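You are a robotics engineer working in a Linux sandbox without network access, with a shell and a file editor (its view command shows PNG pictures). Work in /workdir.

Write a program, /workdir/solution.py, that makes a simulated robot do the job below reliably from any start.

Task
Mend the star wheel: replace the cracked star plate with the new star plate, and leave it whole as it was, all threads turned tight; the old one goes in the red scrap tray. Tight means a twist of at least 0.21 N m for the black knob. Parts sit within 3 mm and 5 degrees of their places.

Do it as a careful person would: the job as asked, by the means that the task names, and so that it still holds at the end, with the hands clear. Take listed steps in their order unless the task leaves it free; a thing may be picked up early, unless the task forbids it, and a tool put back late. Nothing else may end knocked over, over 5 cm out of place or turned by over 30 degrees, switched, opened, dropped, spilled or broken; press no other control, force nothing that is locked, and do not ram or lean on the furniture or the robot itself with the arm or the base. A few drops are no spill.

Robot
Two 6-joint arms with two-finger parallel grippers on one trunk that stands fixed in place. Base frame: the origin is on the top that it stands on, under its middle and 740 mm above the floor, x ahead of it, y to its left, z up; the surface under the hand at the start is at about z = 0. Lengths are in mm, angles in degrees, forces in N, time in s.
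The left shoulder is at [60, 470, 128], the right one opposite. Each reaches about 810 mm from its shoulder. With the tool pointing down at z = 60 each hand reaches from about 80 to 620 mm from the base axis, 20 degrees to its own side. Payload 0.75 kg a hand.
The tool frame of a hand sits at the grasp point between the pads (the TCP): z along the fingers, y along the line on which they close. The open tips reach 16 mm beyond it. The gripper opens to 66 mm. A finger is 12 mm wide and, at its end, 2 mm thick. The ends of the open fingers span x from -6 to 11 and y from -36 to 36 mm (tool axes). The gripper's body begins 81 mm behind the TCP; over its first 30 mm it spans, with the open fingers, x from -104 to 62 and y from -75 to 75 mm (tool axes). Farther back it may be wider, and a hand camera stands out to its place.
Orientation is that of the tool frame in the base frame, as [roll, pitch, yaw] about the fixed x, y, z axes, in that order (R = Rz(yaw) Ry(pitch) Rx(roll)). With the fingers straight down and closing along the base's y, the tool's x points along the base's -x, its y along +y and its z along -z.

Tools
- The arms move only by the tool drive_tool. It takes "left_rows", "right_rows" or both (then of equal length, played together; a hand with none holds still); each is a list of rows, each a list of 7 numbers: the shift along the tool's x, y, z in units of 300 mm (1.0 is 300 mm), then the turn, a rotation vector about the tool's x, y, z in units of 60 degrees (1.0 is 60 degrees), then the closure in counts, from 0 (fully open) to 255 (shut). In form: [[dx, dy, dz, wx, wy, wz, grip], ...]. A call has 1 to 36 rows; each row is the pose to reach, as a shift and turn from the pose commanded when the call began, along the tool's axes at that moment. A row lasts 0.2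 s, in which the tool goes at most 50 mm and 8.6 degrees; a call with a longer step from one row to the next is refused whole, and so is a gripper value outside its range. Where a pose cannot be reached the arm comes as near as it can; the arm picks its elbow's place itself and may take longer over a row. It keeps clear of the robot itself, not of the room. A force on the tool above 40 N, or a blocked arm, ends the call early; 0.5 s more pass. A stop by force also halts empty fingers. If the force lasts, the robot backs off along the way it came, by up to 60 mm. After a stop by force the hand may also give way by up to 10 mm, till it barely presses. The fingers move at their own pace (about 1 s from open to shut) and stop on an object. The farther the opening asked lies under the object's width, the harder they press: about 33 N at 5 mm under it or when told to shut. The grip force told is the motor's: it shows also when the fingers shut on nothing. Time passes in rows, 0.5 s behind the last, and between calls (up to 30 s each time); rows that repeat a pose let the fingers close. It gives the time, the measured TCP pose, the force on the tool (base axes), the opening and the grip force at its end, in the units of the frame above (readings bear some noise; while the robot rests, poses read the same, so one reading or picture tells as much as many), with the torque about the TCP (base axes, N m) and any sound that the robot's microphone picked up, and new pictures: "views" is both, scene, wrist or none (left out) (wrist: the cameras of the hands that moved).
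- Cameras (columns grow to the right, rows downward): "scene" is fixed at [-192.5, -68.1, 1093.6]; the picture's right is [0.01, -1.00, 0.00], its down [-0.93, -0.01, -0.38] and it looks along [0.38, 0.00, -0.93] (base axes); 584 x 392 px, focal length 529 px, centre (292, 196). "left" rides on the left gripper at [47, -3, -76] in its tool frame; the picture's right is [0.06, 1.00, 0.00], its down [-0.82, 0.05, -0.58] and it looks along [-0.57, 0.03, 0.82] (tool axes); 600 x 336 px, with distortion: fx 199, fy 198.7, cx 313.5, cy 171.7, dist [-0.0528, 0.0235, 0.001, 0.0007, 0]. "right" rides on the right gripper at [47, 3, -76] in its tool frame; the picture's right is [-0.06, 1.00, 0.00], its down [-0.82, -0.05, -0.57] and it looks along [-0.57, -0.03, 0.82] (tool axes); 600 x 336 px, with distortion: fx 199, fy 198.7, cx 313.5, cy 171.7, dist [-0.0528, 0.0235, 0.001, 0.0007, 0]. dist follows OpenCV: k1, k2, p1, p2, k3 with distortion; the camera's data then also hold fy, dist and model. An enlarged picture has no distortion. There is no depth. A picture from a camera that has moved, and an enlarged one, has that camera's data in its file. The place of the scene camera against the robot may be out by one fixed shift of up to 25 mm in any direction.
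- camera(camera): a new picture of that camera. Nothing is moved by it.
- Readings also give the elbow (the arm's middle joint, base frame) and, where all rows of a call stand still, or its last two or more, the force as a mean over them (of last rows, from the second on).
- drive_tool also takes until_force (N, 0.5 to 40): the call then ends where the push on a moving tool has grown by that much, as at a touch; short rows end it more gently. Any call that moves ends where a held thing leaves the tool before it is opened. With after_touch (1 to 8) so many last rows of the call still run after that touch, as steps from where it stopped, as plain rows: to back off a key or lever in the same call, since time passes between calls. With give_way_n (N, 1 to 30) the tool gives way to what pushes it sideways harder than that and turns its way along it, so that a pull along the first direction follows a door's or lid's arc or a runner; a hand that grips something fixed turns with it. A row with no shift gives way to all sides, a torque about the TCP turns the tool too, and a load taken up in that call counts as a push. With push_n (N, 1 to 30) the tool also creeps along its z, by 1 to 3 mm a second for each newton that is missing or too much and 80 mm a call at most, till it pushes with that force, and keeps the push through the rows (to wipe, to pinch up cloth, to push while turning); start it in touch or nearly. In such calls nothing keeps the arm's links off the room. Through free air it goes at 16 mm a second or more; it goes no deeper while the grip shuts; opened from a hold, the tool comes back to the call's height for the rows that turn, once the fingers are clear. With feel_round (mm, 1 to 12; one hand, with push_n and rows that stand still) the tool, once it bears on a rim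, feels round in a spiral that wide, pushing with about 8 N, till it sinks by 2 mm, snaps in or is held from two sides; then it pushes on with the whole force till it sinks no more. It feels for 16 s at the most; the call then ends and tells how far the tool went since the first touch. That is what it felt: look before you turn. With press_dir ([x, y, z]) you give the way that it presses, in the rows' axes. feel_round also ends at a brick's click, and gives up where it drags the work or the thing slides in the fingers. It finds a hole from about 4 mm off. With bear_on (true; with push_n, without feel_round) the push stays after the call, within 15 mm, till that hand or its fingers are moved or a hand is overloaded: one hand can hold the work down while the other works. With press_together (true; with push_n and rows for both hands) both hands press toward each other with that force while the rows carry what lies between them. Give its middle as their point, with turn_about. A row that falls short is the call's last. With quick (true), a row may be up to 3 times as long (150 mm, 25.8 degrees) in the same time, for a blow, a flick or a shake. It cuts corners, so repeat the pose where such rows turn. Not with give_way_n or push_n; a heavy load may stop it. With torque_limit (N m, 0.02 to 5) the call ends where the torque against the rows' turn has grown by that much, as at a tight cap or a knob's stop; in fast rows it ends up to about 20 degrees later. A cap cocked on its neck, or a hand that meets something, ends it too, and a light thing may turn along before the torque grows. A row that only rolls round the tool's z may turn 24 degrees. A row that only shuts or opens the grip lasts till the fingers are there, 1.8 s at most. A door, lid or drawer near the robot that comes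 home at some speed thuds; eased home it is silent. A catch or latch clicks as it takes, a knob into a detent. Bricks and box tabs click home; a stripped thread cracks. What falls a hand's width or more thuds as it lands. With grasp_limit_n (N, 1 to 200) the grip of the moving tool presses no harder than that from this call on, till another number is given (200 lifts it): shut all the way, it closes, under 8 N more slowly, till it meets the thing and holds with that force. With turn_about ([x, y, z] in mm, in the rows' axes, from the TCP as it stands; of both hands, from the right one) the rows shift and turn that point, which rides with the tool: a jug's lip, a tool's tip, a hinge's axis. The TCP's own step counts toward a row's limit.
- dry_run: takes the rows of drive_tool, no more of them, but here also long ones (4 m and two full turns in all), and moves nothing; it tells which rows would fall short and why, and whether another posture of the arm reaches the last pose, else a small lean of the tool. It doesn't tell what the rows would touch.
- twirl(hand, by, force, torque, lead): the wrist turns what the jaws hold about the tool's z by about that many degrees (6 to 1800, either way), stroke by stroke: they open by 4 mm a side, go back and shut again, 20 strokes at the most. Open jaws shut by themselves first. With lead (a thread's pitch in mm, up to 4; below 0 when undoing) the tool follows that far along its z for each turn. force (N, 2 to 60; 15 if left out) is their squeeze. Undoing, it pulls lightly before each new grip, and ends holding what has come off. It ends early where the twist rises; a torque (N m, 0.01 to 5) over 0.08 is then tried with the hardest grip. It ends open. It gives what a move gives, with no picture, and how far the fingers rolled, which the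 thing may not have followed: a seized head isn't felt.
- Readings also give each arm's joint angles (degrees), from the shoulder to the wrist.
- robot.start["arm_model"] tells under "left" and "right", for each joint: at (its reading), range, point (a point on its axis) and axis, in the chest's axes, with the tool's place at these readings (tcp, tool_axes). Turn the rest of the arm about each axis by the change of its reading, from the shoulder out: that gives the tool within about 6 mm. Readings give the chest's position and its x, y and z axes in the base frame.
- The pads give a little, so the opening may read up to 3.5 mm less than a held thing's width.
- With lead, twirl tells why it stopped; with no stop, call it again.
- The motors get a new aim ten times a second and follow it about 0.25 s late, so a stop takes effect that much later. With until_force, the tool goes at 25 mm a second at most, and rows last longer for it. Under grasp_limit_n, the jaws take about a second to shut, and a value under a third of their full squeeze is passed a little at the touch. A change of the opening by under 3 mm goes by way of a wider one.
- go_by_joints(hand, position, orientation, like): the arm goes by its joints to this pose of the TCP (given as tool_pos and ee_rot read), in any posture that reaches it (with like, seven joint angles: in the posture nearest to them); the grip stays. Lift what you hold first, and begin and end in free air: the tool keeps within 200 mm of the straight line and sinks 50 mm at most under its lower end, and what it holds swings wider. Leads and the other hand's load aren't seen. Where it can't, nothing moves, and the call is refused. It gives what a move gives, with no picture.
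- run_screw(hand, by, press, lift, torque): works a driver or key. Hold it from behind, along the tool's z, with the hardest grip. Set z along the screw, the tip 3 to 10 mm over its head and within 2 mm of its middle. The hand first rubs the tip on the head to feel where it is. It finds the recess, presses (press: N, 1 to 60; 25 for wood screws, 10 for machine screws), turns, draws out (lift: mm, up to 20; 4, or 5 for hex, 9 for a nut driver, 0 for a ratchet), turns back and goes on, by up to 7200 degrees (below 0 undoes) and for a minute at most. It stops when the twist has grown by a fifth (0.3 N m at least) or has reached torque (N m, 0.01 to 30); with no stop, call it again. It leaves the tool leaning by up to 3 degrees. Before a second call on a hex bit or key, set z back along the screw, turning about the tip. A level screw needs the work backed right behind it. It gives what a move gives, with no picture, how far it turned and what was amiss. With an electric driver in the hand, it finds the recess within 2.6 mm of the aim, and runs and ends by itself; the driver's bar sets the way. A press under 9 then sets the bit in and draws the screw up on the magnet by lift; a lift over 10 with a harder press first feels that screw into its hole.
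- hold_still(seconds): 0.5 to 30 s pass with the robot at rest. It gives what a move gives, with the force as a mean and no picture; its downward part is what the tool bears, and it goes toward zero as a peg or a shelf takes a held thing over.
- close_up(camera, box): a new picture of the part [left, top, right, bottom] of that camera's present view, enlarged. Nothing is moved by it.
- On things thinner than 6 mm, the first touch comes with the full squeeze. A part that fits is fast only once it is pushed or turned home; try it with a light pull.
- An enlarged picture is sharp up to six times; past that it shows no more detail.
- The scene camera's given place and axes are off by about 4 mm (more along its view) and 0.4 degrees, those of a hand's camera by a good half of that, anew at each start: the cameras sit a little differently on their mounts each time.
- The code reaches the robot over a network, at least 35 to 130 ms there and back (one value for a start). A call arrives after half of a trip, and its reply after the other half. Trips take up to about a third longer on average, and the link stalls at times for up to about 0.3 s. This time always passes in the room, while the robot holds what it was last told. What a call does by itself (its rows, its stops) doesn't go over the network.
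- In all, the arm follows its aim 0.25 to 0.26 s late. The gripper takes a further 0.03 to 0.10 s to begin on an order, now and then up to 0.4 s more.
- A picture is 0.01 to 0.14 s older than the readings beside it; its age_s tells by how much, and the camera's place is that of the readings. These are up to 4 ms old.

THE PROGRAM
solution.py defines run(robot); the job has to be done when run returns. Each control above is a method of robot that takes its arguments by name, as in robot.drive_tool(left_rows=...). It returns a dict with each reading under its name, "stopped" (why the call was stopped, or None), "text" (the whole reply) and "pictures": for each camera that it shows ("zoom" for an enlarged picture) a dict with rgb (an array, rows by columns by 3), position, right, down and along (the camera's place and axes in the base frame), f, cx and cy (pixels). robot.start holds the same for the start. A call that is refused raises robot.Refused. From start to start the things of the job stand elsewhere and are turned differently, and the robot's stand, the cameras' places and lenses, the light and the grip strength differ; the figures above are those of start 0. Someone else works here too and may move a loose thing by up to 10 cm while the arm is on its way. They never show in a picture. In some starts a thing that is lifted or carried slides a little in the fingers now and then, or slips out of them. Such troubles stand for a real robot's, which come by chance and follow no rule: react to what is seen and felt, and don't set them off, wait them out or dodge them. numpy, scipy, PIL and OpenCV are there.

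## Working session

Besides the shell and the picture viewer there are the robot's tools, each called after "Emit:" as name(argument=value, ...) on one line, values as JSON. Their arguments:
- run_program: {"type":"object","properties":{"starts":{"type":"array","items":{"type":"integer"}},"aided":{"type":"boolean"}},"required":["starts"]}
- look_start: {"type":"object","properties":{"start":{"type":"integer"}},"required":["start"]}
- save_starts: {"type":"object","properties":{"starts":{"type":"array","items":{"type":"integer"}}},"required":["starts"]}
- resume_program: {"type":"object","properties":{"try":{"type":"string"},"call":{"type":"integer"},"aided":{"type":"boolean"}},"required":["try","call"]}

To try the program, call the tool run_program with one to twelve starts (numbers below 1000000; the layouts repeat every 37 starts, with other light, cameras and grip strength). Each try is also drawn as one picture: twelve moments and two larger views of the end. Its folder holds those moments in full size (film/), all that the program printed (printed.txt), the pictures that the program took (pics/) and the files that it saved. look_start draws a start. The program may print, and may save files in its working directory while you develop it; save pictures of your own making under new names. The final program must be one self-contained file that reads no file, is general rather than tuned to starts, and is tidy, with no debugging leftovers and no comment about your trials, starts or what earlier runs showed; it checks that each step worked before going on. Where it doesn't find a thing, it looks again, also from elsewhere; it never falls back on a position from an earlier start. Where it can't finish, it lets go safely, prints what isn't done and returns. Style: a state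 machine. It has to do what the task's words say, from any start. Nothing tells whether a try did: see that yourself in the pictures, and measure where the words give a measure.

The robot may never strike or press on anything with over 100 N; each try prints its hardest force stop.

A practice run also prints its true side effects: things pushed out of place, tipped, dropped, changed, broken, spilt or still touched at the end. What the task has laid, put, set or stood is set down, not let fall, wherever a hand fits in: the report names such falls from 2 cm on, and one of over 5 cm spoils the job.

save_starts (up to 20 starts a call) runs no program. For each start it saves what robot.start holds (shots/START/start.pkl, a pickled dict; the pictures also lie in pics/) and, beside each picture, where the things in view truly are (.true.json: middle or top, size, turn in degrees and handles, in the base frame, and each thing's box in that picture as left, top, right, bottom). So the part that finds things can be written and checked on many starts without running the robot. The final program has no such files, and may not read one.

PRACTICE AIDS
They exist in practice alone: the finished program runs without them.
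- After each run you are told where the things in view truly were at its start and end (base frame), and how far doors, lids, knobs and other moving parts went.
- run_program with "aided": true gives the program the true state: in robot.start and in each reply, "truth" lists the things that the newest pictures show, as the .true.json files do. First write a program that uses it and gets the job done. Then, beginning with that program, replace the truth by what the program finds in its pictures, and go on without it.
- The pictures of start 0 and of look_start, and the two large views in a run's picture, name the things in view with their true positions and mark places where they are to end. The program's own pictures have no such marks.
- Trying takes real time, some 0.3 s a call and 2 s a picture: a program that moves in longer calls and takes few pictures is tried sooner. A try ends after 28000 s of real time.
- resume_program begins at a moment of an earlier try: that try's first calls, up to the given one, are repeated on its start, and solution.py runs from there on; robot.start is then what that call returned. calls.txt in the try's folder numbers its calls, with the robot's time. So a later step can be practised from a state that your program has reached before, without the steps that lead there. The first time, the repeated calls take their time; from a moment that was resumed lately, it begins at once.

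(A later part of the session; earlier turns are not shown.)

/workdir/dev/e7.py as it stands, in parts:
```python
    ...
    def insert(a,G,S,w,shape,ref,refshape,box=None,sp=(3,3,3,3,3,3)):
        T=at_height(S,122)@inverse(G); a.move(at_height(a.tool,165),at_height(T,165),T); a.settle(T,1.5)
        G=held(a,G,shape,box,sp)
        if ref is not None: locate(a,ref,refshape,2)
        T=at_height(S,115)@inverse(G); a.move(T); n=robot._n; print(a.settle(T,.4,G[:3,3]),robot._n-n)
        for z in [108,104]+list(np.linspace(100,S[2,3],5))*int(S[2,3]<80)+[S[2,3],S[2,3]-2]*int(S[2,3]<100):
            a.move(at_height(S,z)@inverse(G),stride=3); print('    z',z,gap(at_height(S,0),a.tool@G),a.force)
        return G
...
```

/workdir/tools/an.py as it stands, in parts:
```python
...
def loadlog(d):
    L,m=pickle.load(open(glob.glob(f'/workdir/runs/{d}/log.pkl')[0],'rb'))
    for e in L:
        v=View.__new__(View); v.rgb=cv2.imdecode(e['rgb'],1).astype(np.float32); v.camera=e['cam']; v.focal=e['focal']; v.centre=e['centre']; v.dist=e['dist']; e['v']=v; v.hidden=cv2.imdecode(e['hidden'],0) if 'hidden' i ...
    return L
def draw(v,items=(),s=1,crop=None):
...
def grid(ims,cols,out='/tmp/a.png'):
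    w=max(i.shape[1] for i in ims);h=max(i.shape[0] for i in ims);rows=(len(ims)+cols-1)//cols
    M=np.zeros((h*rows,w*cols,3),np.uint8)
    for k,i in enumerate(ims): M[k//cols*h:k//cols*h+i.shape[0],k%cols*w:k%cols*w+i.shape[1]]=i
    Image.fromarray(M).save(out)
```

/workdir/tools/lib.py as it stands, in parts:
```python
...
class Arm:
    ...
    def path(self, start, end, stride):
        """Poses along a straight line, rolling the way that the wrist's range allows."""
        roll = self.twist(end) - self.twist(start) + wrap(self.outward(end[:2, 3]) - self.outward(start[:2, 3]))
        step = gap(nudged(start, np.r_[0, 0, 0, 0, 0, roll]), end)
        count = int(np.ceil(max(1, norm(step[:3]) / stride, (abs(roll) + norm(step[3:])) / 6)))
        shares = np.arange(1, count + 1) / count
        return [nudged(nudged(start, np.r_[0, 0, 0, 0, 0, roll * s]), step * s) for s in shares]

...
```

```bash
cd /workdir && cat src/6_job.py
```

```text
# ---------------------------------------------------------------------------
# The parts
# ---------------------------------------------------------------------------

LOWER_SEAT, SPACER_SEAT, UPPER_SEAT, KNOB_SEAT = 50.0, 60.0, 92.0, 102.0
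THREAD_START = 109.0  # a loose knob's underside rests at this height
STAND_TOP = 24.0
SWING = 158.0  # a stroke rolls the hand from this twist on one side to the same on the other
STROKE_TRAVEL = 1.25 * 2 * SWING / 360
TIGHT = 0.42  # N m as read: the 0.21 asked for, with a margin for the wrist's friction


@dataclass(frozen=True, eq=False)
class Kind:
    shape: Callable
    radius: float
    height: float
    hold: np.ndarray  # the hand's pose on the part
    holds_every: int  # after so many degrees about the part's axis it can be held the same way
    fits_every: int  # and after so many it fits its seat again
    opening: float
    widths: tuple  # what the gripper reads when it holds the part
    across: float | None  # how much of it an enlarged picture is to show
    spread: tuple  # how far it may be from where it is thought to lie
    spread_held: tuple  # the same in the hand


PLATE = Kind(plate_shape(), PLATE_RADIUS, PLATE_THICK, hand_down((61, 0), 18.5, 180), 60, 120, 52, (35, 42),
             None, (9, 9, 4, 1, 1, 5), (3, 3, 3, 3, 3, 3))
SPACER = Kind(spacer_shape, 10, 32, hand_down((3, 0), 22, 0), 30, 30, 36, (15, 21),
              60, (5, 5, 2, 0.5, 0.5, 0.1), (3, 1, 3, 1, 3, 0.1))
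KNOB = Kind(knob_shape, 15, 22, hand_down((0, 0), 21, 0), 30, 30, 42, (23, 31),
            45, (3, 3, 2, 0.5, 0.5, 0.1), (2, 1, 2, 1, 2, 0.1))


@dataclass(eq=False)
class Part:
    name: str
    kind: Kind
    pose: np.ndarray  # where it last lay
    seat: np.ndarray  # its place on the wheel
    spot: np.ndarray | None = None  # its place on the table
    grip: np.ndarray | None = None  # its pose in the hand


@dataclass
class Task:
    part: Part
    arm: Arm
    goal: str
    setbacks: int = 0

    def __str__(self):
        return f"{self.part.name} to the {self.goal}"


# ---------------------------------------------------------------------------
# The state machine
# ---------------------------------------------------------------------------


class Job:
    def __init__(self, robot):
        self.arms = [Arm(robot, "right"), Arm(robot, "left")]
        self.wheel = self.tray = self.table = None
        self.parts, self.stack, self.tasks = [], [], []
        self.trouble = None

    def run(self):
        state = self.prepare
        while state:
            try:
                state = state()
            except Setback as setback:
                self.trouble = str(setback)
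                state = self.recover

    @property
    def task(self):
        return self.tasks[0]

    @property
    def arm(self):
        return self.task.arm

    @property
    def part(self):
        return self.task.part

    # -- states: getting to know the place

    def prepare(self):
        for arm in sorted(self.arms, key=lambda arm: abs(arm.tool[1, 3])):
            arm.park()
        for arm in self.arms:
            for yaw in (0, 40, -40):
                arm.move(hand_down(arm.shoulder + (220, 0), 130, yaw))
                if arm.calibrate():
                    break
        return self.find_wheel

    def find_wheel(self):
        """Find the wheel's place, and with it what is amiss in each joint's reading."""
        sightings = []
        for arm in self.arms:
            sightings += self.sight_blue_plate(arm)
            arm.park()

        def misses(unknown):
            top, offsets = upright(unknown[:2], UPPER_SEAT, unknown[2]), unknown[3:].reshape(2, 6)
            terms = [(offsets / (1.5, 1, 1, 3, 3, 3)).ravel()]
            for arm, joints, in_hand in sightings:
                plate = arm.chain.forward(joints + offsets[self.arms.index(arm)])[0] @ in_hand
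                plate = turned(plate, 60 * round((unknown[2] - heading(plate[:3, 0])) / 60))
                terms.append(gap(top, plate) / (0.7, 0.7, 0.7, 0.3, 0.3, 0.3))
            return np.concatenate(terms)

        arm, joints, in_hand = sightings[0]
        first = arm.chain.forward(joints)[0] @ in_hand
        start = np.r_[first[:2, 3], wrap(heading(first[:3, 0]), 120), np.zeros(12)]
        best = optimize.least_squares(misses, start, loss="soft_l1").x
        self.wheel = upright(best[:2], 0, best[2])
        for arm, offsets in zip(self.arms, best[3:].reshape(2, 6)):
            arm.offsets = offsets
        return self.survey

    def survey(self):
        """Find the tray, the new plate and room to lay parts down, and draw up the tasks."""
        views, centre = [], self.wheel[:2, 3]
        for shift in (0, 40):
            for arm in self.arms:
                for lookout in self.lookouts(arm):
                    arm.travel(pose((shift, 0, 0)) @ lookout)
                    views.append(arm.look())
                arm.park()
            self.tray, red = match_tray(views)
            new, score = best_of(match_plate(view, STAND_TOP, distance_from(centre) > 130) for view in views)
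            if red > 0.7 and score > 0.4:
                break
        else:
            raise Setback("the new plate or the tray is not to be seen")

        def seated(name, kind, z, places):
            seats = [self.wheel @ upright(xy, z) for xy in places]
            return [Part(name, kind, seat, seat) for seat in seats]

        cracked, = seated("cracked plate", PLATE, LOWER_SEAT, [(0, 0)])
        upper = seated("spacer", SPACER, SPACER_SEAT, STUDS) + seated("blue plate", PLATE, UPPER_SEAT, [(0, 0)])
        upper += seated("knob", KNOB, KNOB_SEAT, STUDS)
        new = Part("new plate", PLATE, new, cracked.seat)
        self.stack, self.parts = [cracked] + upper, [new, cracked] + upper
        fitter, scrapper = self.nearest_arm(new.pose), self.nearest_arm(self.tray)
        low_things = [(centre, 150), (new.pose[:2, 3], 115), (self.tray[:2, 3], 170)]
        self.table = Table(views, low_things + [(arm.shoulder, 170) for arm in self.arms])
        for arm in self.arms:
            arm.table = self.table
        for part in sorted(upper, key=lambda part: -part.kind.radius):
            part.spot = self.free_spot(part, fitter)
        self.tasks = [Task(part, fitter, "table") for part in reversed(upper)] + [Task(cracked, scrapper, "tray")]
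        self.tasks += [Task(part, fitter, "wheel") for part in [new] + upper]
        return self.begin_task

    # -- states: one task

    def begin_task(self):
        return self.unscrew if self.part.kind is KNOB and self.part in self.stack else self.pick

    def unscrew(self):
        arm, knob = self.arm, self.part
        arm.jaws(KNOB.opening)
        for height in (42, 26):
            arm.travel(raised(self.on_knob(-SWING), height))
            self.sight_wheel()
        for _ in range(12):
            self.clasp_knob(-SWING)
            arm.roll(arm.twist(arm.tool) - SWING, sink=-STROKE_TRAVEL)
            knob.pose = raised(knob.pose, min(STROKE_TRAVEL, THREAD_START - knob.pose[2, 3]))
            if knob.pose[2, 3] > THREAD_START - 0.6 and arm.comes_free():
                return self.lift
            self.swing_back(-SWING)
        raise Setback("the knob does not come off")

    def pick(self):
        arm, part, kind = self.arm, self.part, self.part.kind
        arm.jaws(kind.opening)
        if kind is PLATE and self.task.goal == "wheel":
            arm.travel(at_height(self.handiest(part.seat, kind.hold, 120) @ kind.hold, STUD_TOP + 40))
            self.sight_wheel()
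        part.pose = self.handiest(part.pose, kind.hold, kind.fits_every if part in self.stack else kind.holds_every)
        hold = kind.hold
        top = STUD_TOP if kind is SPACER and part in self.stack else part.pose[2, 3] + kind.height
        arm.travel(at_height(part.pose @ hold, top + 65))
        if not self.sight_part(part.pose, 12):
            return self.search
        arm.move(at_height(part.pose @ hold, top + 26), stride=15)
        arm.settle(at_height(part.pose @ hold, top + 26), 1.5, 3)
        if not self.sight_part(part.pose, 4):
            return self.search
        tips_near_table = (part.pose @ hold)[2, 3] < 30 and kind is PLATE
        target = raised(part.pose @ hold, 1.0 if tips_near_table else 0.0)
        arm.move(raised(target, 1), stride=5, until_force=18)
        arm.settle(target, 0.6, 1.0 if kind is PLATE else 1.8)
        self.shut()
        return self.lift

    def lift(self):
        arm, part = self.arm, self.part
        height = STUD_TOP + 12 - part.pose[2, 3] if part in self.stack else 25
        arm.move(raised(arm.tool, height), stride=5, until_force=28)
        if part in self.stack:
            self.stack.remove(part)
        return self.carry

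    def carry(self):
        self.sight_load()
        return {"table": self.lay, "tray": self.scrap, "wheel": self.mount}[self.task.goal]

    def lay(self):
        self.set_down(upright(self.part.spot, 0))
        if not self.sight_part(self.part.pose, 8):
            return self.search
        return self.end_task if self.task.goal == "table" else self.pick

    def scrap(self):
        arm, part = self.arm, self.part
        for _ in range(3):
            before = self.tray
            self.sight_tray()
            if norm(gap(before, self.tray)[:2]) < 12:
                break
        self.set_down(self.tray)
        if not self.sight_part(part.pose, 8):
            return self.search
        return self.end_task if self.scrapped() else self.pick

    def mount(self):
        arm, part, kind = self.arm, self.part, self.part.kind
        if kind is KNOB:
            seat = upright(part.seat[:2, 3], KNOB_SEAT)
            seat = turned(seat, SWING - arm.twist(seat @ inverse(part.grip)))
        else:
            seat = self.handiest(part.seat, inverse(part.grip), kind.fits_every)

        def hand(z, shift=(0, 0)):
            return pose((*shift, 0)) @ at_height(seat, z) @ inverse(part.grip)

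        arm.travel(hand(STUD_TOP + 16))
        for shift in [(0, 0), (0, 0)] + [1.5 * toward(angle) for angle in (0, 180, 90, 270)]:
            arm.settle(hand(STUD_TOP + 14), 1.5, 3)
            self.sight_load()
            if lean(part.grip) > (3 if kind is KNOB else 8) or (kind is KNOB and norm(part.grip[:2, 3]) > 2):
                part.spot = self.free_spot(part, arm)
                return self.lay
            if kind is not PLATE:
                self.sight_wheel()
            arm.move(hand(STUD_TOP + 5, shift))
            arm.settle(hand(STUD_TOP + 5, shift), 0.35, point=part.grip[:3, 3])
            if self.start_thread(hand(THREAD_START, shift)) if kind is KNOB else self.enter(hand(STUD_TOP - 6, shift)):
                break
            arm.move(hand(STUD_TOP + 14), stride=5)
        else:
            raise Setback(f"the {part.name} does not go onto the studs")
        if kind is KNOB:
            part.pose = at_height(part.seat, THREAD_START - STROKE_TRAVEL)
            self.stack.append(part)
            self.swing_back(SWING)
            return self.screw
        part.pose = seat
        arm.touch_down(hand(seat[2, 3]))
        self.stack.append(part)
        self.let_go(STUD_TOP + 40)
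        return self.check_seat

    def check_seat(self):
        part = self.part
        if not self.sight_part(part.seat, 4):
            return self.search
        off = gap(part.seat, part.pose)
        if norm(off[:3]) > 3 or norm(off[3:]) > 3:
            raise Setback(f"the {part.name} is not seated")
        return self.end_task

    def screw(self):
        arm, knob = self.arm, self.part
        for _ in range(14):
            self.clasp_knob(SWING)
            left = knob.pose[2, 3] - KNOB_SEAT
            step, limit = (22, 0.25) if left > STROKE_TRAVEL + 0.4 else (9, 0.16)
            tight = arm.roll(arm.twist(arm.tool) + SWING, step, torque_limit=limit) and self.tighten()
            knob.pose = raised(knob.pose, -np.clip(left, 0, STROKE_TRAVEL))
            if tight:
                self.let_go(STUD_TOP + 40)
                self.measure_knob()
                if knob.pose[2, 3] > KNOB_SEAT + 1.2:
                    raise Setback("the knob jams before it is home")
                return self.end_task
            self.swing_back(SWING)
        raise Setback("the knob does not get tight")

    def end_task(self):
        done = self.tasks.pop(0)
        if not self.tasks or self.arm is not done.arm:
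            done.arm.park()
        return self.begin_task if self.tasks else self.finish

    def finish(self):
        print("The star wheel is mended, and the cracked plate is in the scrap tray.")

    # -- states: when something has gone wrong

    def recover(self):
        if not self.tasks or self.task.setbacks > 6:
            return self.give_up
        self.task.setbacks += 1
        arm, part = self.arm, self.part
        arm.relax()
        if arm.holding and part.grip is not None and part not in self.stack:
            arm.move(at_height(arm.tool, max(arm.tool[2, 3], 145)), stride=5)
            return self.carry
        self.let_go(max(arm.tool[2, 3], 150))
        return self.search

    def search(self):
        arm, part = self.arm, self.part
        print('SEARCH', self.task, arm.tool[:3, 3], part.pose[:3, 3])
        self.task.setbacks += 1
        arm.look()
        arm.jaws(66)
        arm.travel(arm.vantage(arm.tool[:3, 3], 200))
        arm.look()
        arm.travel(arm.vantage(part.pose[:3, 3], 170))
        if self.sight_part(part.pose, 15) and self.task.setbacks < 4:
            return self.begin_task
        if part.kind is PLATE and self.task.setbacks < 4:
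            T, score = match_plate(arm.look(), part.pose[2, 3], distance_from(part.pose[:3, 3]) < 120)
            arm.travel(arm.vantage(T[:3, 3], 170))
            if self.sight_part(T, 8):
                return self.begin_task
        for lookout in self.lookouts(arm):
            arm.travel(lookout)
            arm.look()
        return self.give_up

    def give_up(self):
        print(f"Not finished: {self.trouble}. Left to do: {', '.join(map(str, self.tasks)) or 'all of it'}.")

    # -- looking

    @staticmethod
    def lookouts(arm):
        """Poses from which the hand's camera covers its half of the table."""
        side = np.sign(arm.shoulder[1])
        return [hand_down((x, side * y), 250, side * yaw)
                for x, y, yaw in ((270, 480, 0), (260, 270, 0), (160, 250, 0), (60, 240, 0), (170, 170, -90))]

    def sight_blue_plate(self, arm):
        """The blue plate's pose in the tool's frame, from several of the arm's postures."""
        for lookout in reversed(self.lookouts(arm)):
            arm.travel(lookout)
            image, seen = plan(arm.look(), KNOB_SEAT)
            blue = is_blue(image) & seen & (PLAN[..., 0] < 380)
            xy, share = peak(ndimage.gaussian_filter(blue.astype(float), 40 / CELL))
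            if share < 0.25:
                continue
            sightings = []
            for twist, z in ((0, 200), (50, 170), (-50, 170)):
                arm.travel(arm.vantage(xy, z, 45, twist))
                view = arm.look()
                plate, share = fit_blue_plate(view, xy, UPPER_SEAT)
                if share > 0.6 and lean(plate) < 12:
                    xy = plate[:2, 3]
                    sightings.append((arm, arm.joints, inverse(arm.tool) @ knobs_aligned(view, plate)))
            if len(sightings) > 1:
                return sightings
        raise Setback("the star wheel is not to be seen")

    def sight_wheel(self):
        """Put the arm's pose right by how its camera sees the uppermost plate, or else the hub."""
        plates = [part for part in self.stack if part.kind is PLATE]
        shape, known = (plate_shape(holes=False), plates[-1].seat) if plates else (hub_shape, self.wheel)
        view = self.arm.look()
        for span in (4, 20):
            seen, share = seek(view, shape, known, span, (6, 6, 6, 2, 2, 2))
            if share > 0.55:
                return self.arm.correct(known @ inverse(seen) @ self.arm.tool)
        raise Setback("the wheel does not look as it should")

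    def sight_part(self, guess, span):
        """Look for the part within span of guess, and note its pose if it is there."""
        part, kind = self.part, self.part.kind
        if part in self.stack:
            self.sight_wheel()
        view = self.arm.look(apply(guess, (0, 0, 0.7 * kind.height)), kind.across)
        seen, share = seek(view, kind.shape, guess, span, kind.spread)
        if share > 0.5:
            part.pose = seen
            part.odd = kind is PLATE and part not in self.stack and holes_are_odd(view, seen)
        return share > 0.5

    def sight_load(self):
        """See how the part sits in the hand."""
        arm, part, kind = self.arm, self.part, self.part.kind
        if not arm.holding:
            raise Setback(f"the {part.name} has slipped out")
        view = arm.look(apply(arm.tool @ part.grip, (0, 0, 0.7 * kind.height)), kind.across)
        view.camera = arm.mount
        found = []
        for tip in (0, -7, 7, -14, 14, -22, 22):
            found.append(seek(view, kind.shape, pose(turn=(0, tip, 0)) @ part.grip, 7, kind.spread_held))
            if found[-1][1] > 0.7:
                break
        grip, share = best_of(found)
        if share < 0.5:
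            raise Setback(f"the {part.name} is not to be seen in the hand")
        part.grip = grip

    def sight_tray(self):
        """Find the tray anew, looking past the plate in the hand."""
        arm, hold, views = self.arm, inverse(self.part.grip), []
        over = at_height(self.handiest(self.tray, hold, 30) @ hold, 230)
        for twist in (50, -50, 0):
            arm.travel(nudged(over, np.r_[0, 0, 0, 0, 0, twist]))
            views.append(arm.look())
            if arm.holding:
                views[-1].hide(apply(arm.tool @ self.part.grip, circle(PLATE_RADIUS + 3, 5)[0]))
        tray, red = match_tray(views)
        print('tray', gap(np.eye(4), tray), red)
        if red < 0.15:
            raise Setback("the tray is not to be seen")
        self.tray = tray

    def scrapped(self):
        off = apply(inverse(self.tray), self.part.pose[:3, 3])
        return np.abs(off[:2]).max() < TRAY_HALF - PLATE_RADIUS + 5 and off[2] < 6 and lean(self.part.pose) < 3

    def measure_knob(self):
        """See how high the knob stands on its stud."""
        knob = self.part
        self.sight_wheel()
        view = self.arm.look(apply(knob.pose, (0, 0, KNOB.height)), KNOB.across)
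        guess = at_height(knob.seat, knob.pose[2, 3])
        seen, share = seek(view, knob_shape, guess, 4, (0.4, 0.4, 4, 0.3, 0.3, 0.1))
        if share < 0.55:
            raise Setback("the knob is not on its stud")
        knob.pose = upright(seen[:2, 3], seen[2, 3])

    # -- choosing

    def nearest_arm(self, T):
        return min(self.arms, key=lambda arm: norm(arm.shoulder - T[:2, 3]))

    def handiest(self, T, hold, every):
        """Of the turns of a part's pose T by multiples of every, the one that suits the hand best."""
        arm = self.arm

        def merit(candidate):
            hand = candidate @ hold
            out, twist = norm(hand[:2, 3] - arm.shoulder), abs(arm.twist(hand))
            rooms = [out - 170, arm.reach(arm.TRAVEL) - out, 165 - twist]
            if hand[2, 3] < LOWER_SEAT:
                nose = apply(hand, (-104, 0, -81))[:2]
                rooms += [self.table.clearance(hand) + 10, norm(nose - arm.shoulder) - 110, norm(nose) - 70]
            return sum(min(room, 30) + 10 * min(room, 0) for room in rooms) - 0.1 * twist

        return max((turned(T, yaw) for yaw in range(0, 360, every)), key=merit)

    def free_spot(self, part, arm):
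        """A bare place on the table with room for the part and the fingers, not far from the wheel."""
        free = self.table.bare.copy()
        for other in self.parts:
            for xy in (other.pose[:2, 3], other.spot):
                if other is not part and xy is not None:
                    free &= distance_from(xy) > other.kind.radius
        out, radius = distance_from(arm.shoulder), part.kind.radius
        behind_wheel = PLAN[..., 0] - self.wheel[0, 3]
        rooms = [room_in(free) - max(40, radius + 12), out - 185, distance_from(self.wheel[:2, 3]) - 220,
                 self.table.elbow_room - 60, behind_wheel - 40, 200 - behind_wheel]
        merit = sum(10 * np.minimum(room, 0) for room in rooms) + np.minimum(self.table.elbow_room, 110)
        return peak(merit - 0.5 * out - 0.2 * distance_from(self.wheel[:2, 3]) - 1e4 * ~free)[0]

    # -- handling

    def shut(self):
        arm, part = self.arm, self.part
        arm.jaws(0)
        if not part.kind.widths[0] < arm.width < part.kind.widths[1]:
            raise Setback(f"the fingers have missed the {part.name}")
        part.grip = inverse(arm.tool) @ turned(part.pose, 60 * getattr(part, "odd", 0))

    def let_go(self, z):
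        """Open the hand without pressing, and draw it up to the height z."""
        self.arm.relax()
        self.arm.jaws(self.part.kind.opening)
        self.part.grip = None
        self.arm.move(at_height(self.arm.tool, z), stride=10)

    def set_down(self, place):
        arm, part = self.arm, self.part
        place = self.handiest(place, inverse(part.grip), 15)
        arm.travel(raised(place, 45) @ inverse(part.grip))
        self.sight_load()
        arm.settle(raised(place, 40) @ inverse(part.grip), 1.0, 8)
        arm.touch_down(place @ inverse(part.grip))
        part.pose = place
        self.let_go(place[2, 3] + part.kind.height + 50)

    def enter(self, target):
        """Lower the part onto the studs' tips, and tell whether it went over them."""
        arm, part = self.arm, self.part
        arm.move(target, stride=3)
        self.sight_load()
        there = arm.tool @ part.grip
        return there[2, 3] < STUD_TOP - 2.5 and lean(there) < 3

    def on_knob(self, twist):
        xy, z = self.part.pose[:2, 3], self.part.pose[2, 3]
        return upright(xy, z, self.arm.outward(xy) + twist) @ KNOB.hold

    def clasp_knob(self, twist):
        self.measure_knob()
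        target = self.on_knob(twist)
        if self.arm.tool[2, 3] > target[2, 3] + 8:
            self.arm.settle(at_height(target, self.arm.tool[2, 3]), 1.5, 3)
            self.arm.move(target, stride=5, until_force=18)
        self.arm.settle(target, 0.9)
        self.shut()

    def swing_back(self, twist):
        self.arm.relax()
        self.arm.jaws(KNOB.opening)
        self.arm.roll(self.arm.twist(self.arm.tool) - twist)

    def start_thread(self, target):
        """Set the knob on its stud, give it a stroke, and tell whether the thread has taken."""
        arm = self.arm
        arm.touch_down(target, above=3.5)
        arm.roll(arm.twist(arm.tool) + SWING, sink=STROKE_TRAVEL, torque_limit=0.25)
        arm.relax()
        return not arm.comes_free()

    def tighten(self):
        """Turn the seated knob on in small steps, and tell whether it got tight."""
        arm, torques = self.arm, [0.0]
        while len(torques) < 14 and arm.twist(arm.tool) > -SWING - 4:
            arm.roll(3)
            torques.append(arm.torque)
            if min(torques[-2:]) > TIGHT - 0.05 and np.mean(torques[-2:]) > TIGHT:
                return True
        return False


def run(robot):
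    Job(robot).run()
```

```bash
cd /workdir && cat mk.sh dev/dbg2.py tools/rep.sh tools/an.py tools/ed.py; ls; ls runs 2>/dev/null | tail -30
```

```text
#!/bin/bash
# ./mk.sh [extra debug files]  -> solution.py
cd /workdir; cat src/[0-9]_*.py "$@" > solution.py; cat src/[0-9]_*.py > tools/lib.py; python3 -m py_compile solution.py; date


import pickle, traceback
np.set_printoptions(suppress=True,precision=2,linewidth=200)
LOG=[]
_look=Arm.look
def look(self,*a,**k):
    v=_look(self,*a,**k)
    LOG.append(dict(side=self.side,rgb=cv2.imencode('.png',v.rgb.astype(np.uint8))[1],cam=v.camera,focal=v.focal,centre=v.centre,dist=v.dist,read=self.read,tool=self.tool,joints=self.joints,offsets=self.offsets,mount=self.mount,width=self.width,n=self.robot._n,hidden=cv2.imencode('.png',v.hidden)[1]))
    v.k=len(LOG)-1
    return v
Arm.look=look
_note=Arm.note
def note(self,r,aimed=None):
    out=_note(self,r,aimed)
    known=('tool_pos','ee_rot','wrist_force','wrist_torque','width','grasp_force','joint angles','elbow','chest','joints allow','mean force','clock','stops so far','taken')
    extra=[l[:300] for l in r['text'].split('\n') if not any(k in l.split(':')[0] for k in known)]
    print('      .',self.robot._n,r['clock'],self.side[0],self.tool[:3,3],'tw',round(self.twist(self.tool)),'ln',round(lean(self.tool),1),'w',self.width,'F',r[self.side+'_wrist_force'],self.torque)
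    if extra and aimed is not None: print('   !!',self.robot._n,r['clock'],self.side,self.tool[:3,3],self.width,extra)
    return out
Arm.note=note
_seek=seek
def seek(view,shape,guess,span,spread):
    import sys
    T,s=_seek(view,shape,guess,span,spread)
    print('    seek',getattr(view,'k',None),sys._getframe(1).f_code.co_name,shape.__name__,round(s,2),gap(guess,T),'->',T[:3,3],round(lean(T),1))
    SEEKS.append((getattr(view,'k',None),sys._getframe(1).f_code.co_name,shape.__name__,view.camera,guess,span,spread,T,s))
    return T,s
SEEKS=[]
def jobrun(self):
    state=self.prepare; rb=self.arms[0].robot
    while state:
        print('STATE',state.__name__,rb._n,self.task if self.tasks else '',self.part.spot if self.tasks and state.__name__=='lay' else '')
        try: state=state()
        except Setback as e:
            self.trouble=str(e); print('SETBACK',rb._n,e,[f.name for f in traceback.extract_tb(e.__traceback__)][1:]); state=self.recover
            r=rb.camera(camera='scene')
            for t in r.get('truth',[]):
                if 'centre' in t and self.tasks and self.part.name.split()[0] in t['name']: print('   TRUTH',t['name'],t['centre'],t.get('tilt'))
Job.run=jobrun
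_run=run
def run(robot):
    import sys
    out=sys.stdout; sys.stdout=open('out.txt','w',buffering=1)
    try: _run(robot)
    except Exception: print(traceback.format_exc()[-1500:]); out.write('EXC\n')
    sys.stdout=out
    pickle.dump((LOG,SEEKS),open('log.pkl','wb'))
#!/bin/bash
for d in /workdir/runs/$1_*; do echo "== $(basename $d) tasks done: $(grep -c 'STATE end_task' $d/out.txt)"; grep -e SETBACK -e '!!' -e SEARCH -e TRUTH -e Error -e 'Not fin' -e mended $d/out.txt | grep -v 'torque grew' | cut -c1-${3:-230} | head -${2:-14}; done; date
import sys,glob,pickle,json; sys.path.insert(0,'/workdir/tools')
from lib import *
from PIL import Image
np.set_printoptions(suppress=True,precision=2,linewidth=200)
def loadlog(d):
    L,m=pickle.load(open(glob.glob(f'/workdir/runs/{d}/log.pkl')[0],'rb'))
    for e in L:
        v=View.__new__(View); v.rgb=cv2.imdecode(e['rgb'],1).astype(np.float32); v.camera=e['cam']; v.focal=e['focal']; v.centre=e['centre']; v.dist=e['dist']; e['v']=v; v.hidden=cv2.imdecode(e['hidden'],0) if 'hidden' in e else np.zeros(v.rgb.shape[:2],np.uint8)
    return L
def draw(v,items=(),s=1,crop=None):
    im=cv2.resize(v.rgb.astype(np.uint8),None,fx=s,fy=s,interpolation=cv2.INTER_CUBIC)
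    for it,c in zip(items,[(255,0,0),(0,255,0),(255,255,0),(255,0,255),(0,255,255)]*5):
        uv=v.edges(*it)[1] if isinstance(it,tuple) else v.project(np.array(it,float).reshape(-1,3))
        for u in uv:
            x,y=int((u[0]+.5)*s),int((u[1]+.5)*s)
            if s>1.5 or not isinstance(it,tuple): cv2.circle(im,(x,y),1,c,-1)
            elif 0<=x<im.shape[1] and 0<=y<im.shape[0]: im[y,x]=c
    if crop: im=im[int(crop[1]*s):int(crop[3]*s),int(crop[0]*s):int(crop[2]*s)]
    return im
def grid(ims,cols,out='/tmp/a.png'):
    w=max(i.shape[1] for i in ims);h=max(i.shape[0] for i in ims);rows=(len(ims)+cols-1)//cols
    M=np.zeros((h*rows,w*cols,3),np.uint8)
    for k,i in enumerate(ims): M[k//cols*h:k//cols*h+i.shape[0],k%cols*w:k%cols*w+i.shape[1]]=i
    Image.fromarray(M).save(out)
def sub(f,a,b,n=1):
    f='/workdir/'+f; s=open(f).read(); assert s.count(a)>=1,(f,a); assert n==0 or s.count(a)==n,(f,a,s.count(a)); open(f,'w').write(s.replace(a,b))
def between(f,a,b,new):
    f='/workdir/'+f; s=open(f).read(); i=s.index(a); j=s.index(b,i+1) if b else len(s); open(f,'w').write(s[:i]+new+s[j:])
G,V,S,T,A,J=['src/'+n for n in ('1_geom.py','2_view.py','3_shapes.py','4_table.py','5_arm.py','6_job.py')]
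__pycache__
dev
mk.sh
pics
runs
shots
solution.py
src
start0
tools
009_start0
009_start2
009_start3
010_start5
011_start5
012_start5
013_start5
014_start5
015_start1
015_start10
015_start15
015_start17
015_start20
015_start7
016_start1
016_start10
016_start20
016_start7
017_start0
017_start11
017_start12
017_start15
017_start17
017_start19
017_start2
017_start3
017_start4
017_start6
017_start8
017_start9
```

```bash
cd /workdir && tools/rep.sh 017 12 200; ls runs/017_start0 runs/017_start0/film
```

```text
== 017_start0 tasks done: 10
SEARCH spacer to the wheel [376.18 450.5   57.12] [373.69 451.34   2.25]
Not finished: None. Left to do: spacer to the wheel, spacer to the wheel, blue plate to the wheel, knob to the wheel, knob to the wheel, knob to the wheel.
== 017_start11 tasks done: 16
The star wheel is mended, and the cracked plate is in the scrap tray.
== 017_start12 tasks done: 0
SETBACK 112 the knob is not to be seen in the hand ['lay', 'set_down', 'sight_load']
   TRUTH black knob [211.0, 50.0, 113.0] 0
   TRUTH black knob [157.0, 81.0, 113.0] 0
   TRUTH black knob [197.0, 600.0, 16.0] 98
   !! 114 197.2 left [210.98 627.2   56.77] 0.3 ['stopped in row 2 (left hand): the held thing left the tool; the commanded pose is now the measured one']
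SETBACK 114 stopped in row 2 (left hand): the held thing left the tool; the commanded pose is now the measured one ['recover', 'relax', 'play']
   TRUTH black knob [211.0, 50.0, 113.0] 0
   TRUTH black knob [157.0, 81.0, 113.0] 0
   TRUTH black knob [198.0, 601.0, 14.0] 90
SEARCH knob to the table [209.99 626.95 150.82] [157.22  17.61 109.  ]
SEARCH knob to the table [157.5   26.69 156.45] [156.88  27.74 105.9 ]
Not finished: stopped in row 2 (left hand): the held thing left the tool; the commanded pose is now the measured one. Left to do: knob to the table, knob to the table, knob to the table, blue plate to
== 017_start15 tasks done: 16
The star wheel is mended, and the cracked plate is in the scrap tray.
== 017_start17 tasks done: 16
The star wheel is mended, and the cracked plate is in the scrap tray.
== 017_start19 tasks done: 16
The star wheel is mended, and the cracked plate is in the scrap tray.
== 017_start2 tasks done: 16
The star wheel is mended, and the cracked plate is in the scrap tray.
== 017_start3 tasks done: 16
   !! 465 695.1 left [142.16 103.32 113.86] 38.0 ["stopped in row 3 (left hand): the force on the tool changed by as much as was asked; the commanded pose now lies on the row's line, as far along as t
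SETBACK 465 stopped in row 3 (left hand): the force on the tool changed by as much as was asked; the commanded pose now lies on the row's line, as far along as the tool got ['mount', 'touch_down', 'mo
   TRUTH new star plate [175.0, 51.0, 102.0] 1
The star wheel is mended, and the cracked plate is in the scrap tray.
== 017_start4 tasks done: 7
SETBACK 410 the cracked plate has slipped out ['carry', 'sight_load']
   TRUTH cracked star plate [175.0, 50.0, 55.0] 0
   !! 412 597.3 right [140.81  -3.05 138.92] 0.1 ['stopped in row 1 (right hand): the held thing left the tool; the commanded pose is now the measured one']
SETBACK 412 stopped in row 1 (right hand): the held thing left the tool; the commanded pose is now the measured one ['recover', 'relax', 'play']
   TRUTH cracked star plate [175.0, 50.0, 55.0] 0
SEARCH cracked plate to the tray [141.01  -2.41 146.71] [171.44  48.58  49.85]
   !! 439 623.4 right [148.15 -94.22 189.73] 0.0 ['stopped in row 8 (right hand): the held thing left the tool; the commanded pose is now the measured one']
SETBACK 439 stopped in row 8 (right hand): the held thing left the tool; the commanded pose is now the measured one ['scrap', 'sight_tray', 'travel', 'move', 'follow', 'play']
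   TRUTH cracked star plate [175.0, 50.0, 55.0] 0
SEARCH cracked plate to the tray [148.19 -91.91 191.28] [171.23  48.05  49.96]
Not finished: stopped in row 8 (right hand): the held thing left the tool; the commanded pose is now the measured one. Left to do: cracked plate to the tray, new plate to the wheel, spacer to the whee
== 017_start6 tasks done: 16
The star wheel is mended, and the cracked plate is in the scrap tray.
== 017_start8 tasks done: 16
   !! 448 667.6 left [212.52 102.83 114.47] 37.7 ["stopped in row 5 (left hand): the force on the tool changed by as much as was asked; the commanded pose now lies on the row's line, as far along as t
SETBACK 448 stopped in row 5 (left hand): the force on the tool changed by as much as was asked; the commanded pose now lies on the row's line, as far along as the tool got ['mount', 'touch_down', 'mo
   TRUTH new star plate [175.0, 49.0, 104.0] 3
The star wheel is mended, and the cracked plate is in the scrap tray.
== 017_start9 tasks done: 16
The star wheel is mended, and the cracked plate is in the scrap tray.
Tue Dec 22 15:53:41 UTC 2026
runs/017_start0:
calls.txt
film
film.png
log.pkl
out.txt
pics
printed.txt
solution.py

runs/017_start0/film:
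00_0s.png
01_28s.png
02_68s.png
03_95s.png
04_124s.png
05_178s.png
06_226s.png
07_315s.png
08_398s.png
09_495s.png
10_687s.png
11_745s.png
```

```bash
cd /workdir && grep -n "STATE pick.*cracked" runs/017_start4/out.txt; awk '/STATE pick.*cracked/{f=1} f' runs/017_start4/out.txt | head -110 | cut -c1-190
```

```text
426:STATE pick 397 cracked plate to the tray 
462:STATE pick 423 cracked plate to the tray 
STATE pick 397 cracked plate to the tray 
      . 398 579.0 r [ 282.39 -468.01  247.45] tw -1 ln 0.8 w 51.9 F [-1.3, 0.9, -0.5] 0.01
      . 399 583.6 r [142.96  -6.22 116.82] tw -20 ln 1.4 w 51.9 F [0.3, 0.4, 1.5] -0.03
    seek 105 sight_wheel shape 0.93 [-0.35 -0.15 -0.07 -0.05 -0.   -0.13] -> [171.08  48.41  49.93] 0.0
    seek 106 sight_part shape 0.91 [ 0.03  0.11  0.53 -0.02 -0.05 -0.02] -> [171.46  48.68  50.53] 0.1
      . 402 585.1 r [142.26  -4.61  76.87] tw -21 ln 1.3 w 51.9 F [0.3, 0.3, 2.2] 0.02
      . 403 586.1 r [140.84  -5.91  73.28] tw -21 ln 1.2 w 51.9 F [1.6, 7.8, -0.5] 0.02
      . 404 587.1 r [139.65  -4.84  85.52] tw -20 ln 0.2 w 51.9 F [0.4, 1.4, -3.8] -0.01
    seek 107 sight_wheel shape 0.85 [ 0.04 -0.13  0.48 -0.11 -0.15 -0.05] -> [171.47  48.44  50.48] 0.2
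    seek 108 sight_part shape 0.87 [-0.02 -0.1  -0.68  0.06  0.04  0.02] -> [171.44  48.58  49.85] 0.0
      . 407 589.2 r [139.92  -4.71  71.  ] tw -20 ln 0.3 w 51.9 F [0.4, 0.9, 2.8] -0.01
      . 408 590.2 r [140.84  -3.84  67.73] tw -21 ln 0.2 w 51.9 F [-1.4, -5.9, -0.6] -0.01
      . 409 591.9 r [140.85  -2.93  67.83] tw -21 ln 0.1 w 37.8 F [-0.9, -5.5, 1.0] -0.02
STATE lift 409 cracked plate to the tray 
      . 410 596.5 r [140.92  -2.26 138.99] tw -21 ln 0.2 w 0.1 F [0.2, 4.3, -1.6] 0.01
STATE carry 410 cracked plate to the tray 
SETBACK 410 the cracked plate has slipped out ['carry', 'sight_load']
   TRUTH cracked star plate [175.0, 50.0, 55.0] 0
STATE recover 411 cracked plate to the tray 
      . 412 597.3 r [140.81  -3.05 138.92] tw -21 ln 0.4 w 0.1 F [-0.4, -4.6, -1.1] -0.02
   !! 412 597.3 right [140.81  -3.05 138.92] 0.1 ['stopped in row 1 (right hand): the held thing left the tool; the commanded pose is now the measured one']
SETBACK 412 stopped in row 1 (right hand): the held thing left the tool; the commanded pose is now the measured one ['recover', 'relax', 'play']
   TRUTH cracked star plate [175.0, 50.0, 55.0] 0
STATE recover 413 cracked plate to the tray 
      . 414 598.4 r [140.81  -2.95 139.12] tw -21 ln 0.4 w 0.1 F [-1.0, -5.1, -2.7] -0.02
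      . 415 599.4 r [140.81  -2.85 139.12] tw -21 ln 0.4 w 0.1 F [-0.5, -1.4, 0.1] 0.02
      . 416 600.7 r [140.82  -2.06 137.79] tw -21 ln 0.2 w 52.3 F [1.2, 4.9, 0.2] -0.01
      . 417 601.7 r [141.01  -2.41 146.71] tw -21 ln 0.4 w 52.3 F [0.6, 1.7, -2.7] -0.01
STATE search 417 cracked plate to the tray 
SEARCH cracked plate to the tray [141.01  -2.41 146.71] [171.44  48.58  49.85]
      . 419 602.8 r [140.71  -2.71 147.5 ] tw -21 ln 0.4 w 66.3 F [0.5, 2.7, -2.7] 0.02
      . 420 604.6 r [135.49 -32.62 200.15] tw 0 ln 0.2 w 66.3 F [1.6, 7.3, 1.6] -0.01
      . 422 606.3 r [166.66  17.28 172.61] tw 0 ln 0.2 w 66.3 F [-1.7, -7.3, -2.8] 0.03
    seek 111 sight_part shape 0.87 [ 0.34 -0.06  0.01  0.12 -0.04  0.12] -> [171.77  48.52  49.85] 0.2
holes 0.8896885337840633 0.051721490916317225
STATE begin_task 423 cracked plate to the tray 
STATE pick 423 cracked plate to the tray 
      . 424 607.5 r [166.86  17.38 172.51] tw 0 ln 0.2 w 51.9 F [-1.4, -7.3, -2.6] 0.01
      . 425 609.3 r [139.64  -3.23 123.97] tw -21 ln 0.0 w 51.9 F [0.7, 0.4, 1.4] -0.02
    seek 112 sight_part shape 0.87 [-0.4  -0.01 -0.16  0.03  0.11 -0.12] -> [171.38  48.52  49.69] 0.2
holes 0.8516154120540204 0.04046182914026439
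      . 427 610.7 r [140.48  -4.65  83.82] tw -21 ln 0.1 w 51.9 F [-0.4, -0.1, 2.5] -0.01
    seek 113 sight_part shape 0.85 [-0.15 -0.46  0.27 -0.15 -0.02 -0.02] -> [171.23  48.05  49.96] 0.1
holes 0.8312091612199742 0.06261510290450001
      . 429 612.2 r [140.41  -5.24  66.35] tw -21 ln 0.1 w 51.9 F [-0.7, 1.4, 2.2] -0.01
      . 430 613.1 r [140.52  -3.1   70.34] tw -21 ln 0.2 w 51.9 F [0.1, -2.1, -2.2] -0.03
      . 431 614.1 r [140.62  -3.01  69.22] tw -21 ln 0.3 w 51.9 F [0.3, 5.3, 1.2] -0.03
      . 432 615.1 r [141.5   -4.53  68.14] tw -20 ln 0.1 w 51.9 F [0.3, 2.9, -0.4] 0.01
      . 433 616.1 r [140.98  -5.83  68.19] tw -20 ln 0.4 w 51.9 F [0.4, 2.3, 0.1] 0.01
      . 434 617.1 r [140.68  -5.52  68.19] tw -20 ln 0.4 w 51.9 F [0.7, 0.5, 0.1] 0.03
      . 435 618.1 r [140.28  -4.9   68.39] tw -21 ln 0.4 w 51.9 F [0.2, 1.6, 1.1] 0.02
      . 436 619.2 r [140.19  -4.    67.96] tw -21 ln 0.5 w 37.7 F [0.6, 4.0, 3.0] -0.01
STATE lift 436 cracked plate to the tray 
      . 437 621.1 r [140.71  -4.1   86.11] tw -20 ln 0.8 w 37.7 F [0.6, 3.5, -4.9] 0.07
STATE carry 437 cracked plate to the tray 
    seek 114 sight_load shape 0.84 [-0.    0.42  0.37  0.02  0.01  0.23] -> [-60.65  -0.14  18.21] 0.5
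STATE scrap 438 cracked plate to the tray 
      . 439 623.4 r [148.15 -94.22 189.73] tw -2 ln 0.5 w 0.0 F [-0.2, -3.6, -2.4] 0.01
   !! 439 623.4 right [148.15 -94.22 189.73] 0.0 ['stopped in row 8 (right hand): the held thing left the tool; the commanded pose is now the measured one']
SETBACK 439 stopped in row 8 (right hand): the held thing left the tool; the commanded pose is now the measured one ['scrap', 'sight_tray', 'travel', 'move', 'follow', 'play']
   TRUTH cracked star plate [175.0, 50.0, 55.0] 0
STATE recover 440 cracked plate to the tray 
      . 441 624.4 r [148.25 -93.71 190.02] tw -2 ln 0.6 w 0.0 F [-0.9, -4.0, -2.3] -0.01
      . 442 625.4 r [148.36 -93.41 191.03] tw -2 ln 0.5 w 0.0 F [-0.3, -4.7, -1.3] -0.01
      . 443 626.8 r [147.96 -93.1  191.23] tw -2 ln 0.7 w 52.4 F [-1.2, -2.8, -0.4] 0.01
      . 444 627.6 r [148.19 -91.91 191.28] tw -2 ln 0.8 w 52.4 F [-0.7, 0.1, 1.4] 0.02
STATE search 444 cracked plate to the tray 
SEARCH cracked plate to the tray [148.19 -91.91 191.28] [171.23  48.05  49.96]
      . 446 628.7 r [148.19 -91.91 191.08] tw -2 ln 0.8 w 66.0 F [-0.1, -1.3, 0.8] -0.02
      . 447 630.1 r [ 140.38 -119.83  197.18] tw 0 ln 0.5 w 66.0 F [2.0, 5.5, 0.2] -0.01
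      . 449 632.2 r [163.07  20.4  168.19] tw 0 ln 0.4 w 66.0 F [-1.7, -8.1, -1.8] -0.03
    seek 117 sight_part shape 0.86 [ 0.94  1.22 -0.15  0.16 -0.13  0.29] -> [172.17  49.28  49.81] 0.2
holes 0.8564098036613594 0.056462728663812835
      . 451 637.0 r [ 270.18 -480.29  245.63] tw 3 ln 1.5 w 66.0 F [-2.7, 0.2, -2.7] -0.02
      . 453 639.7 r [ 262.31 -269.14  245.84] tw -45 ln 0.6 w 66.0 F [-2.2, -2.1, -1.5] 0.01
      . 455 641.6 r [ 161.36 -250.31  247.8 ] tw -65 ln 0.5 w 66.0 F [2.2, 3.4, 0.4] 0.05
      . 457 643.5 r [  60.43 -240.89  248.19] tw -90 ln 0.3 w 66.0 F [0.4, -3.0, -2.9] 0.0
      . 459 647.8 r [ 170.12 -168.41  248.72] tw 20 ln 0.5 w 66.0 F [-1.8, -3.1, -2.2] -0.05
STATE give_up 460 cracked plate to the tray 
Not finished: stopped in row 8 (right hand): the held thing left the tool; the commanded pose is now the measured one. Left to do: cracked plate to the tray, new plate to the wheel, spacer t
```

```bash
cd /workdir && awk '/STATE lift/{f=1} f' runs/017_start12/out.txt | head -24 | cut -c1-190; grep -B14 "STATE lift" runs/017_start12/out.txt | cut -c1-190
```

```text
STATE lift 108 knob to the table 
      . 109 190.1 l [157.58  18.6  146.23] tw 158 ln 1.2 w 28.2 F [0.4, -0.6, -2.8] 0.01
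STATE carry 109 knob to the table 
    seek 36 sight_load knob_shape 0.99 [-0.28 -0.13  0.11 -0.91 -1.05  0.  ] -> [ 0.26 -0.22 21.25] 0.4
STATE lay 110 knob to the table [216. 632.]
      . 111 196.0 l [211.47 627.41  58.49] tw 3 ln 3.0 w 28.1 F [-0.2, 0.9, 1.9] 0.02
    seek 37 sight_load knob_shape 0.34 [ 4.32 -2.13  2.26 -0.91 -2.15 -0.  ] -> [ 4.58 -2.35 23.51] 2.7
    seek 37 sight_load knob_shape 0.23 [ 5.17 -1.13  1.93 -0.39 -2.41 -0.  ] -> [ 2.84 -1.35 23.05] 9.8
    seek 37 sight_load knob_shape 0.14 [-2.21 -4.46 -0.92 -1.82  1.24  0.  ] -> [ 0.64 -4.68 20.14] 8.0
    seek 37 sight_load knob_shape 0.25 [ 5.46 -0.89  1.67 -0.33 -2.28 -0.  ] -> [ 0.57 -1.11 22.35] 16.7
    seek 37 sight_load knob_shape 0.29 [ 3.48 -0.04  2.14 -0.03 -1.33 -0.  ] -> [ 8.88 -0.26 22.69] 12.3
    seek 37 sight_load knob_shape 0.28 [ 4.65 -1.02  2.92 -0.36 -2.01 -0.  ] -> [-3.07 -1.24 22.72] 24.4
    seek 37 sight_load knob_shape 0.38 [ 3.73 -0.42  1.41  0.01 -1.77  0.  ] -> [11.93 -0.64 21.02] 19.8
SETBACK 112 the knob is not to be seen in the hand ['lay', 'set_down', 'sight_load']
   TRUTH black knob [211.0, 50.0, 113.0] 0
   TRUTH black knob [157.0, 81.0, 113.0] 0
   TRUTH black knob [197.0, 600.0, 16.0] 98
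STATE recover 113 knob to the table 
      . 114 197.2 l [210.98 627.2   56.77] tw 3 ln 3.1 w 0.3 F [0.3, 0.0, -0.5] 0.03
   !! 114 197.2 left [210.98 627.2   56.77] 0.3 ['stopped in row 2 (left hand): the held thing left the tool; the commanded pose is now the measured one']
SETBACK 114 stopped in row 2 (left hand): the held thing left the tool; the commanded pose is now the measured one ['recover', 'relax', 'play']
   TRUTH black knob [211.0, 50.0, 113.0] 0
   TRUTH black knob [157.0, 81.0, 113.0] 0
   TRUTH black knob [198.0, 601.0, 14.0] 90
      . 95 171.8 l [157.15  17.65 127.95] tw -158 ln 0.6 w 42.2 F [0.1, 0.1, 0.4] -0.01
    seek 32 sight_wheel shape 0.96 [ 0.12  0.01 -0.24  0.06 -0.08 -0.07] -> [175.8   48.54  91.76] 0.1
    seek 33 measure_knob knob_shape 0.96 [-0.1   0.07  0.06  0.01  0.01 -0.  ] -> [157.24  17.62 107.18] 0.0
      . 98 173.4 l [157.22  17.68 128.32] tw -158 ln 0.9 w 27.8 F [-0.1, -1.2, -0.5] -0.08
      . 99 177.0 l [157.12  17.68 129.63] tw 158 ln 0.9 w 27.2 F [0.3, -0.5, -1.2] -0.03
      . 100 177.9 l [157.12  17.68 129.63] tw 158 ln 0.9 w 27.2 F [-0.7, 1.0, -3.0] 0.01
      . 101 178.9 l [156.92  17.58 129.73] tw 158 ln 0.9 w 42.4 F [-1.7, -0.1, -0.2] 0.02
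      . 102 182.5 l [156.31  17.52 129.25] tw -158 ln 1.3 w 42.4 F [0.9, -2.0, -0.1] -0.01
    seek 34 sight_wheel shape 0.95 [-0.4  -0.14  0.02 -0.01  0.13  0.15] -> [175.28  48.4   92.02] 0.1
    seek 35 measure_knob knob_shape 0.91 [-0.12  0.06 -0.03  0.03 -0.01 -0.  ] -> [157.22  17.61 108.25] 0.0
      . 105 183.7 l [157.26  18.   129.39] tw -158 ln 1.1 w 28.2 F [-0.7, 1.0, 1.0] -0.03
      . 106 187.2 l [157.77  18.08 130.62] tw 158 ln 1.0 w 28.2 F [0.0, 0.2, -1.5] 0.0
      . 107 188.0 l [158.    18.71 131.91] tw 158 ln 1.1 w 28.2 F [-0.6, 2.6, -2.8] 0.01
      . 108 188.8 l [157.73  19.01 133.31] tw 158 ln 1.2 w 28.2 F [-0.6, 2.5, -2.1] 0.01
STATE lift 108 knob to the table 
```

```bash
cd /workdir && cat > /tmp/v.py <<'E'
import sys; sys.path.insert(0,'/workdir/tools')
from an import *
L=loadlog('017_start12'); M=loadlog('017_start0')
print(len(L),len(M))
for i,e in enumerate(L[36:44]): print(36+i,e['n'],e['tool'][:3,3])
for i in range(len(M)-12,len(M)): print(i,M[i]['n'],M[i]['tool'][:3,3])
ims=[draw(L[k]['v']) for k in (38,39)]+[draw(M[k]['v']) for k in (-8,-7,-5,-4)]
grid([cv2.resize(i,(600,336)) for i in ims],2)
E
python3 /tmp/v.py
```

```text
51 141
36 110 [157.58  18.6  146.23]
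37 112 [211.47 627.41  58.49]
38 120 [209.99 626.95 150.82]
39 123 [191.38 606.14 202.32]
40 125 [151.5   49.39 158.79]
41 128 [152.77  30.2  182.7 ]
42 134 [157.5   26.69 156.45]
43 135 [157.5   26.69 156.45]
129 493 [215.23  46.64 148.16]
130 494 [215.16  46.62 149.82]
131 496 [370.66 450.62  91.39]
132 500 [376.18 450.5   57.12]
133 501 [376.18 450.5   57.12]
134 504 [348.18 451.94 202.46]
135 506 [341.86 454.6  169.03]
136 508 [269.2  479.94 248.58]
137 510 [259.65 267.14 249.14]
138 512 [162.54 250.56 249.36]
139 514 [ 57.79 241.02 248.38]
140 516 [170.18 168.13 248.64]
```

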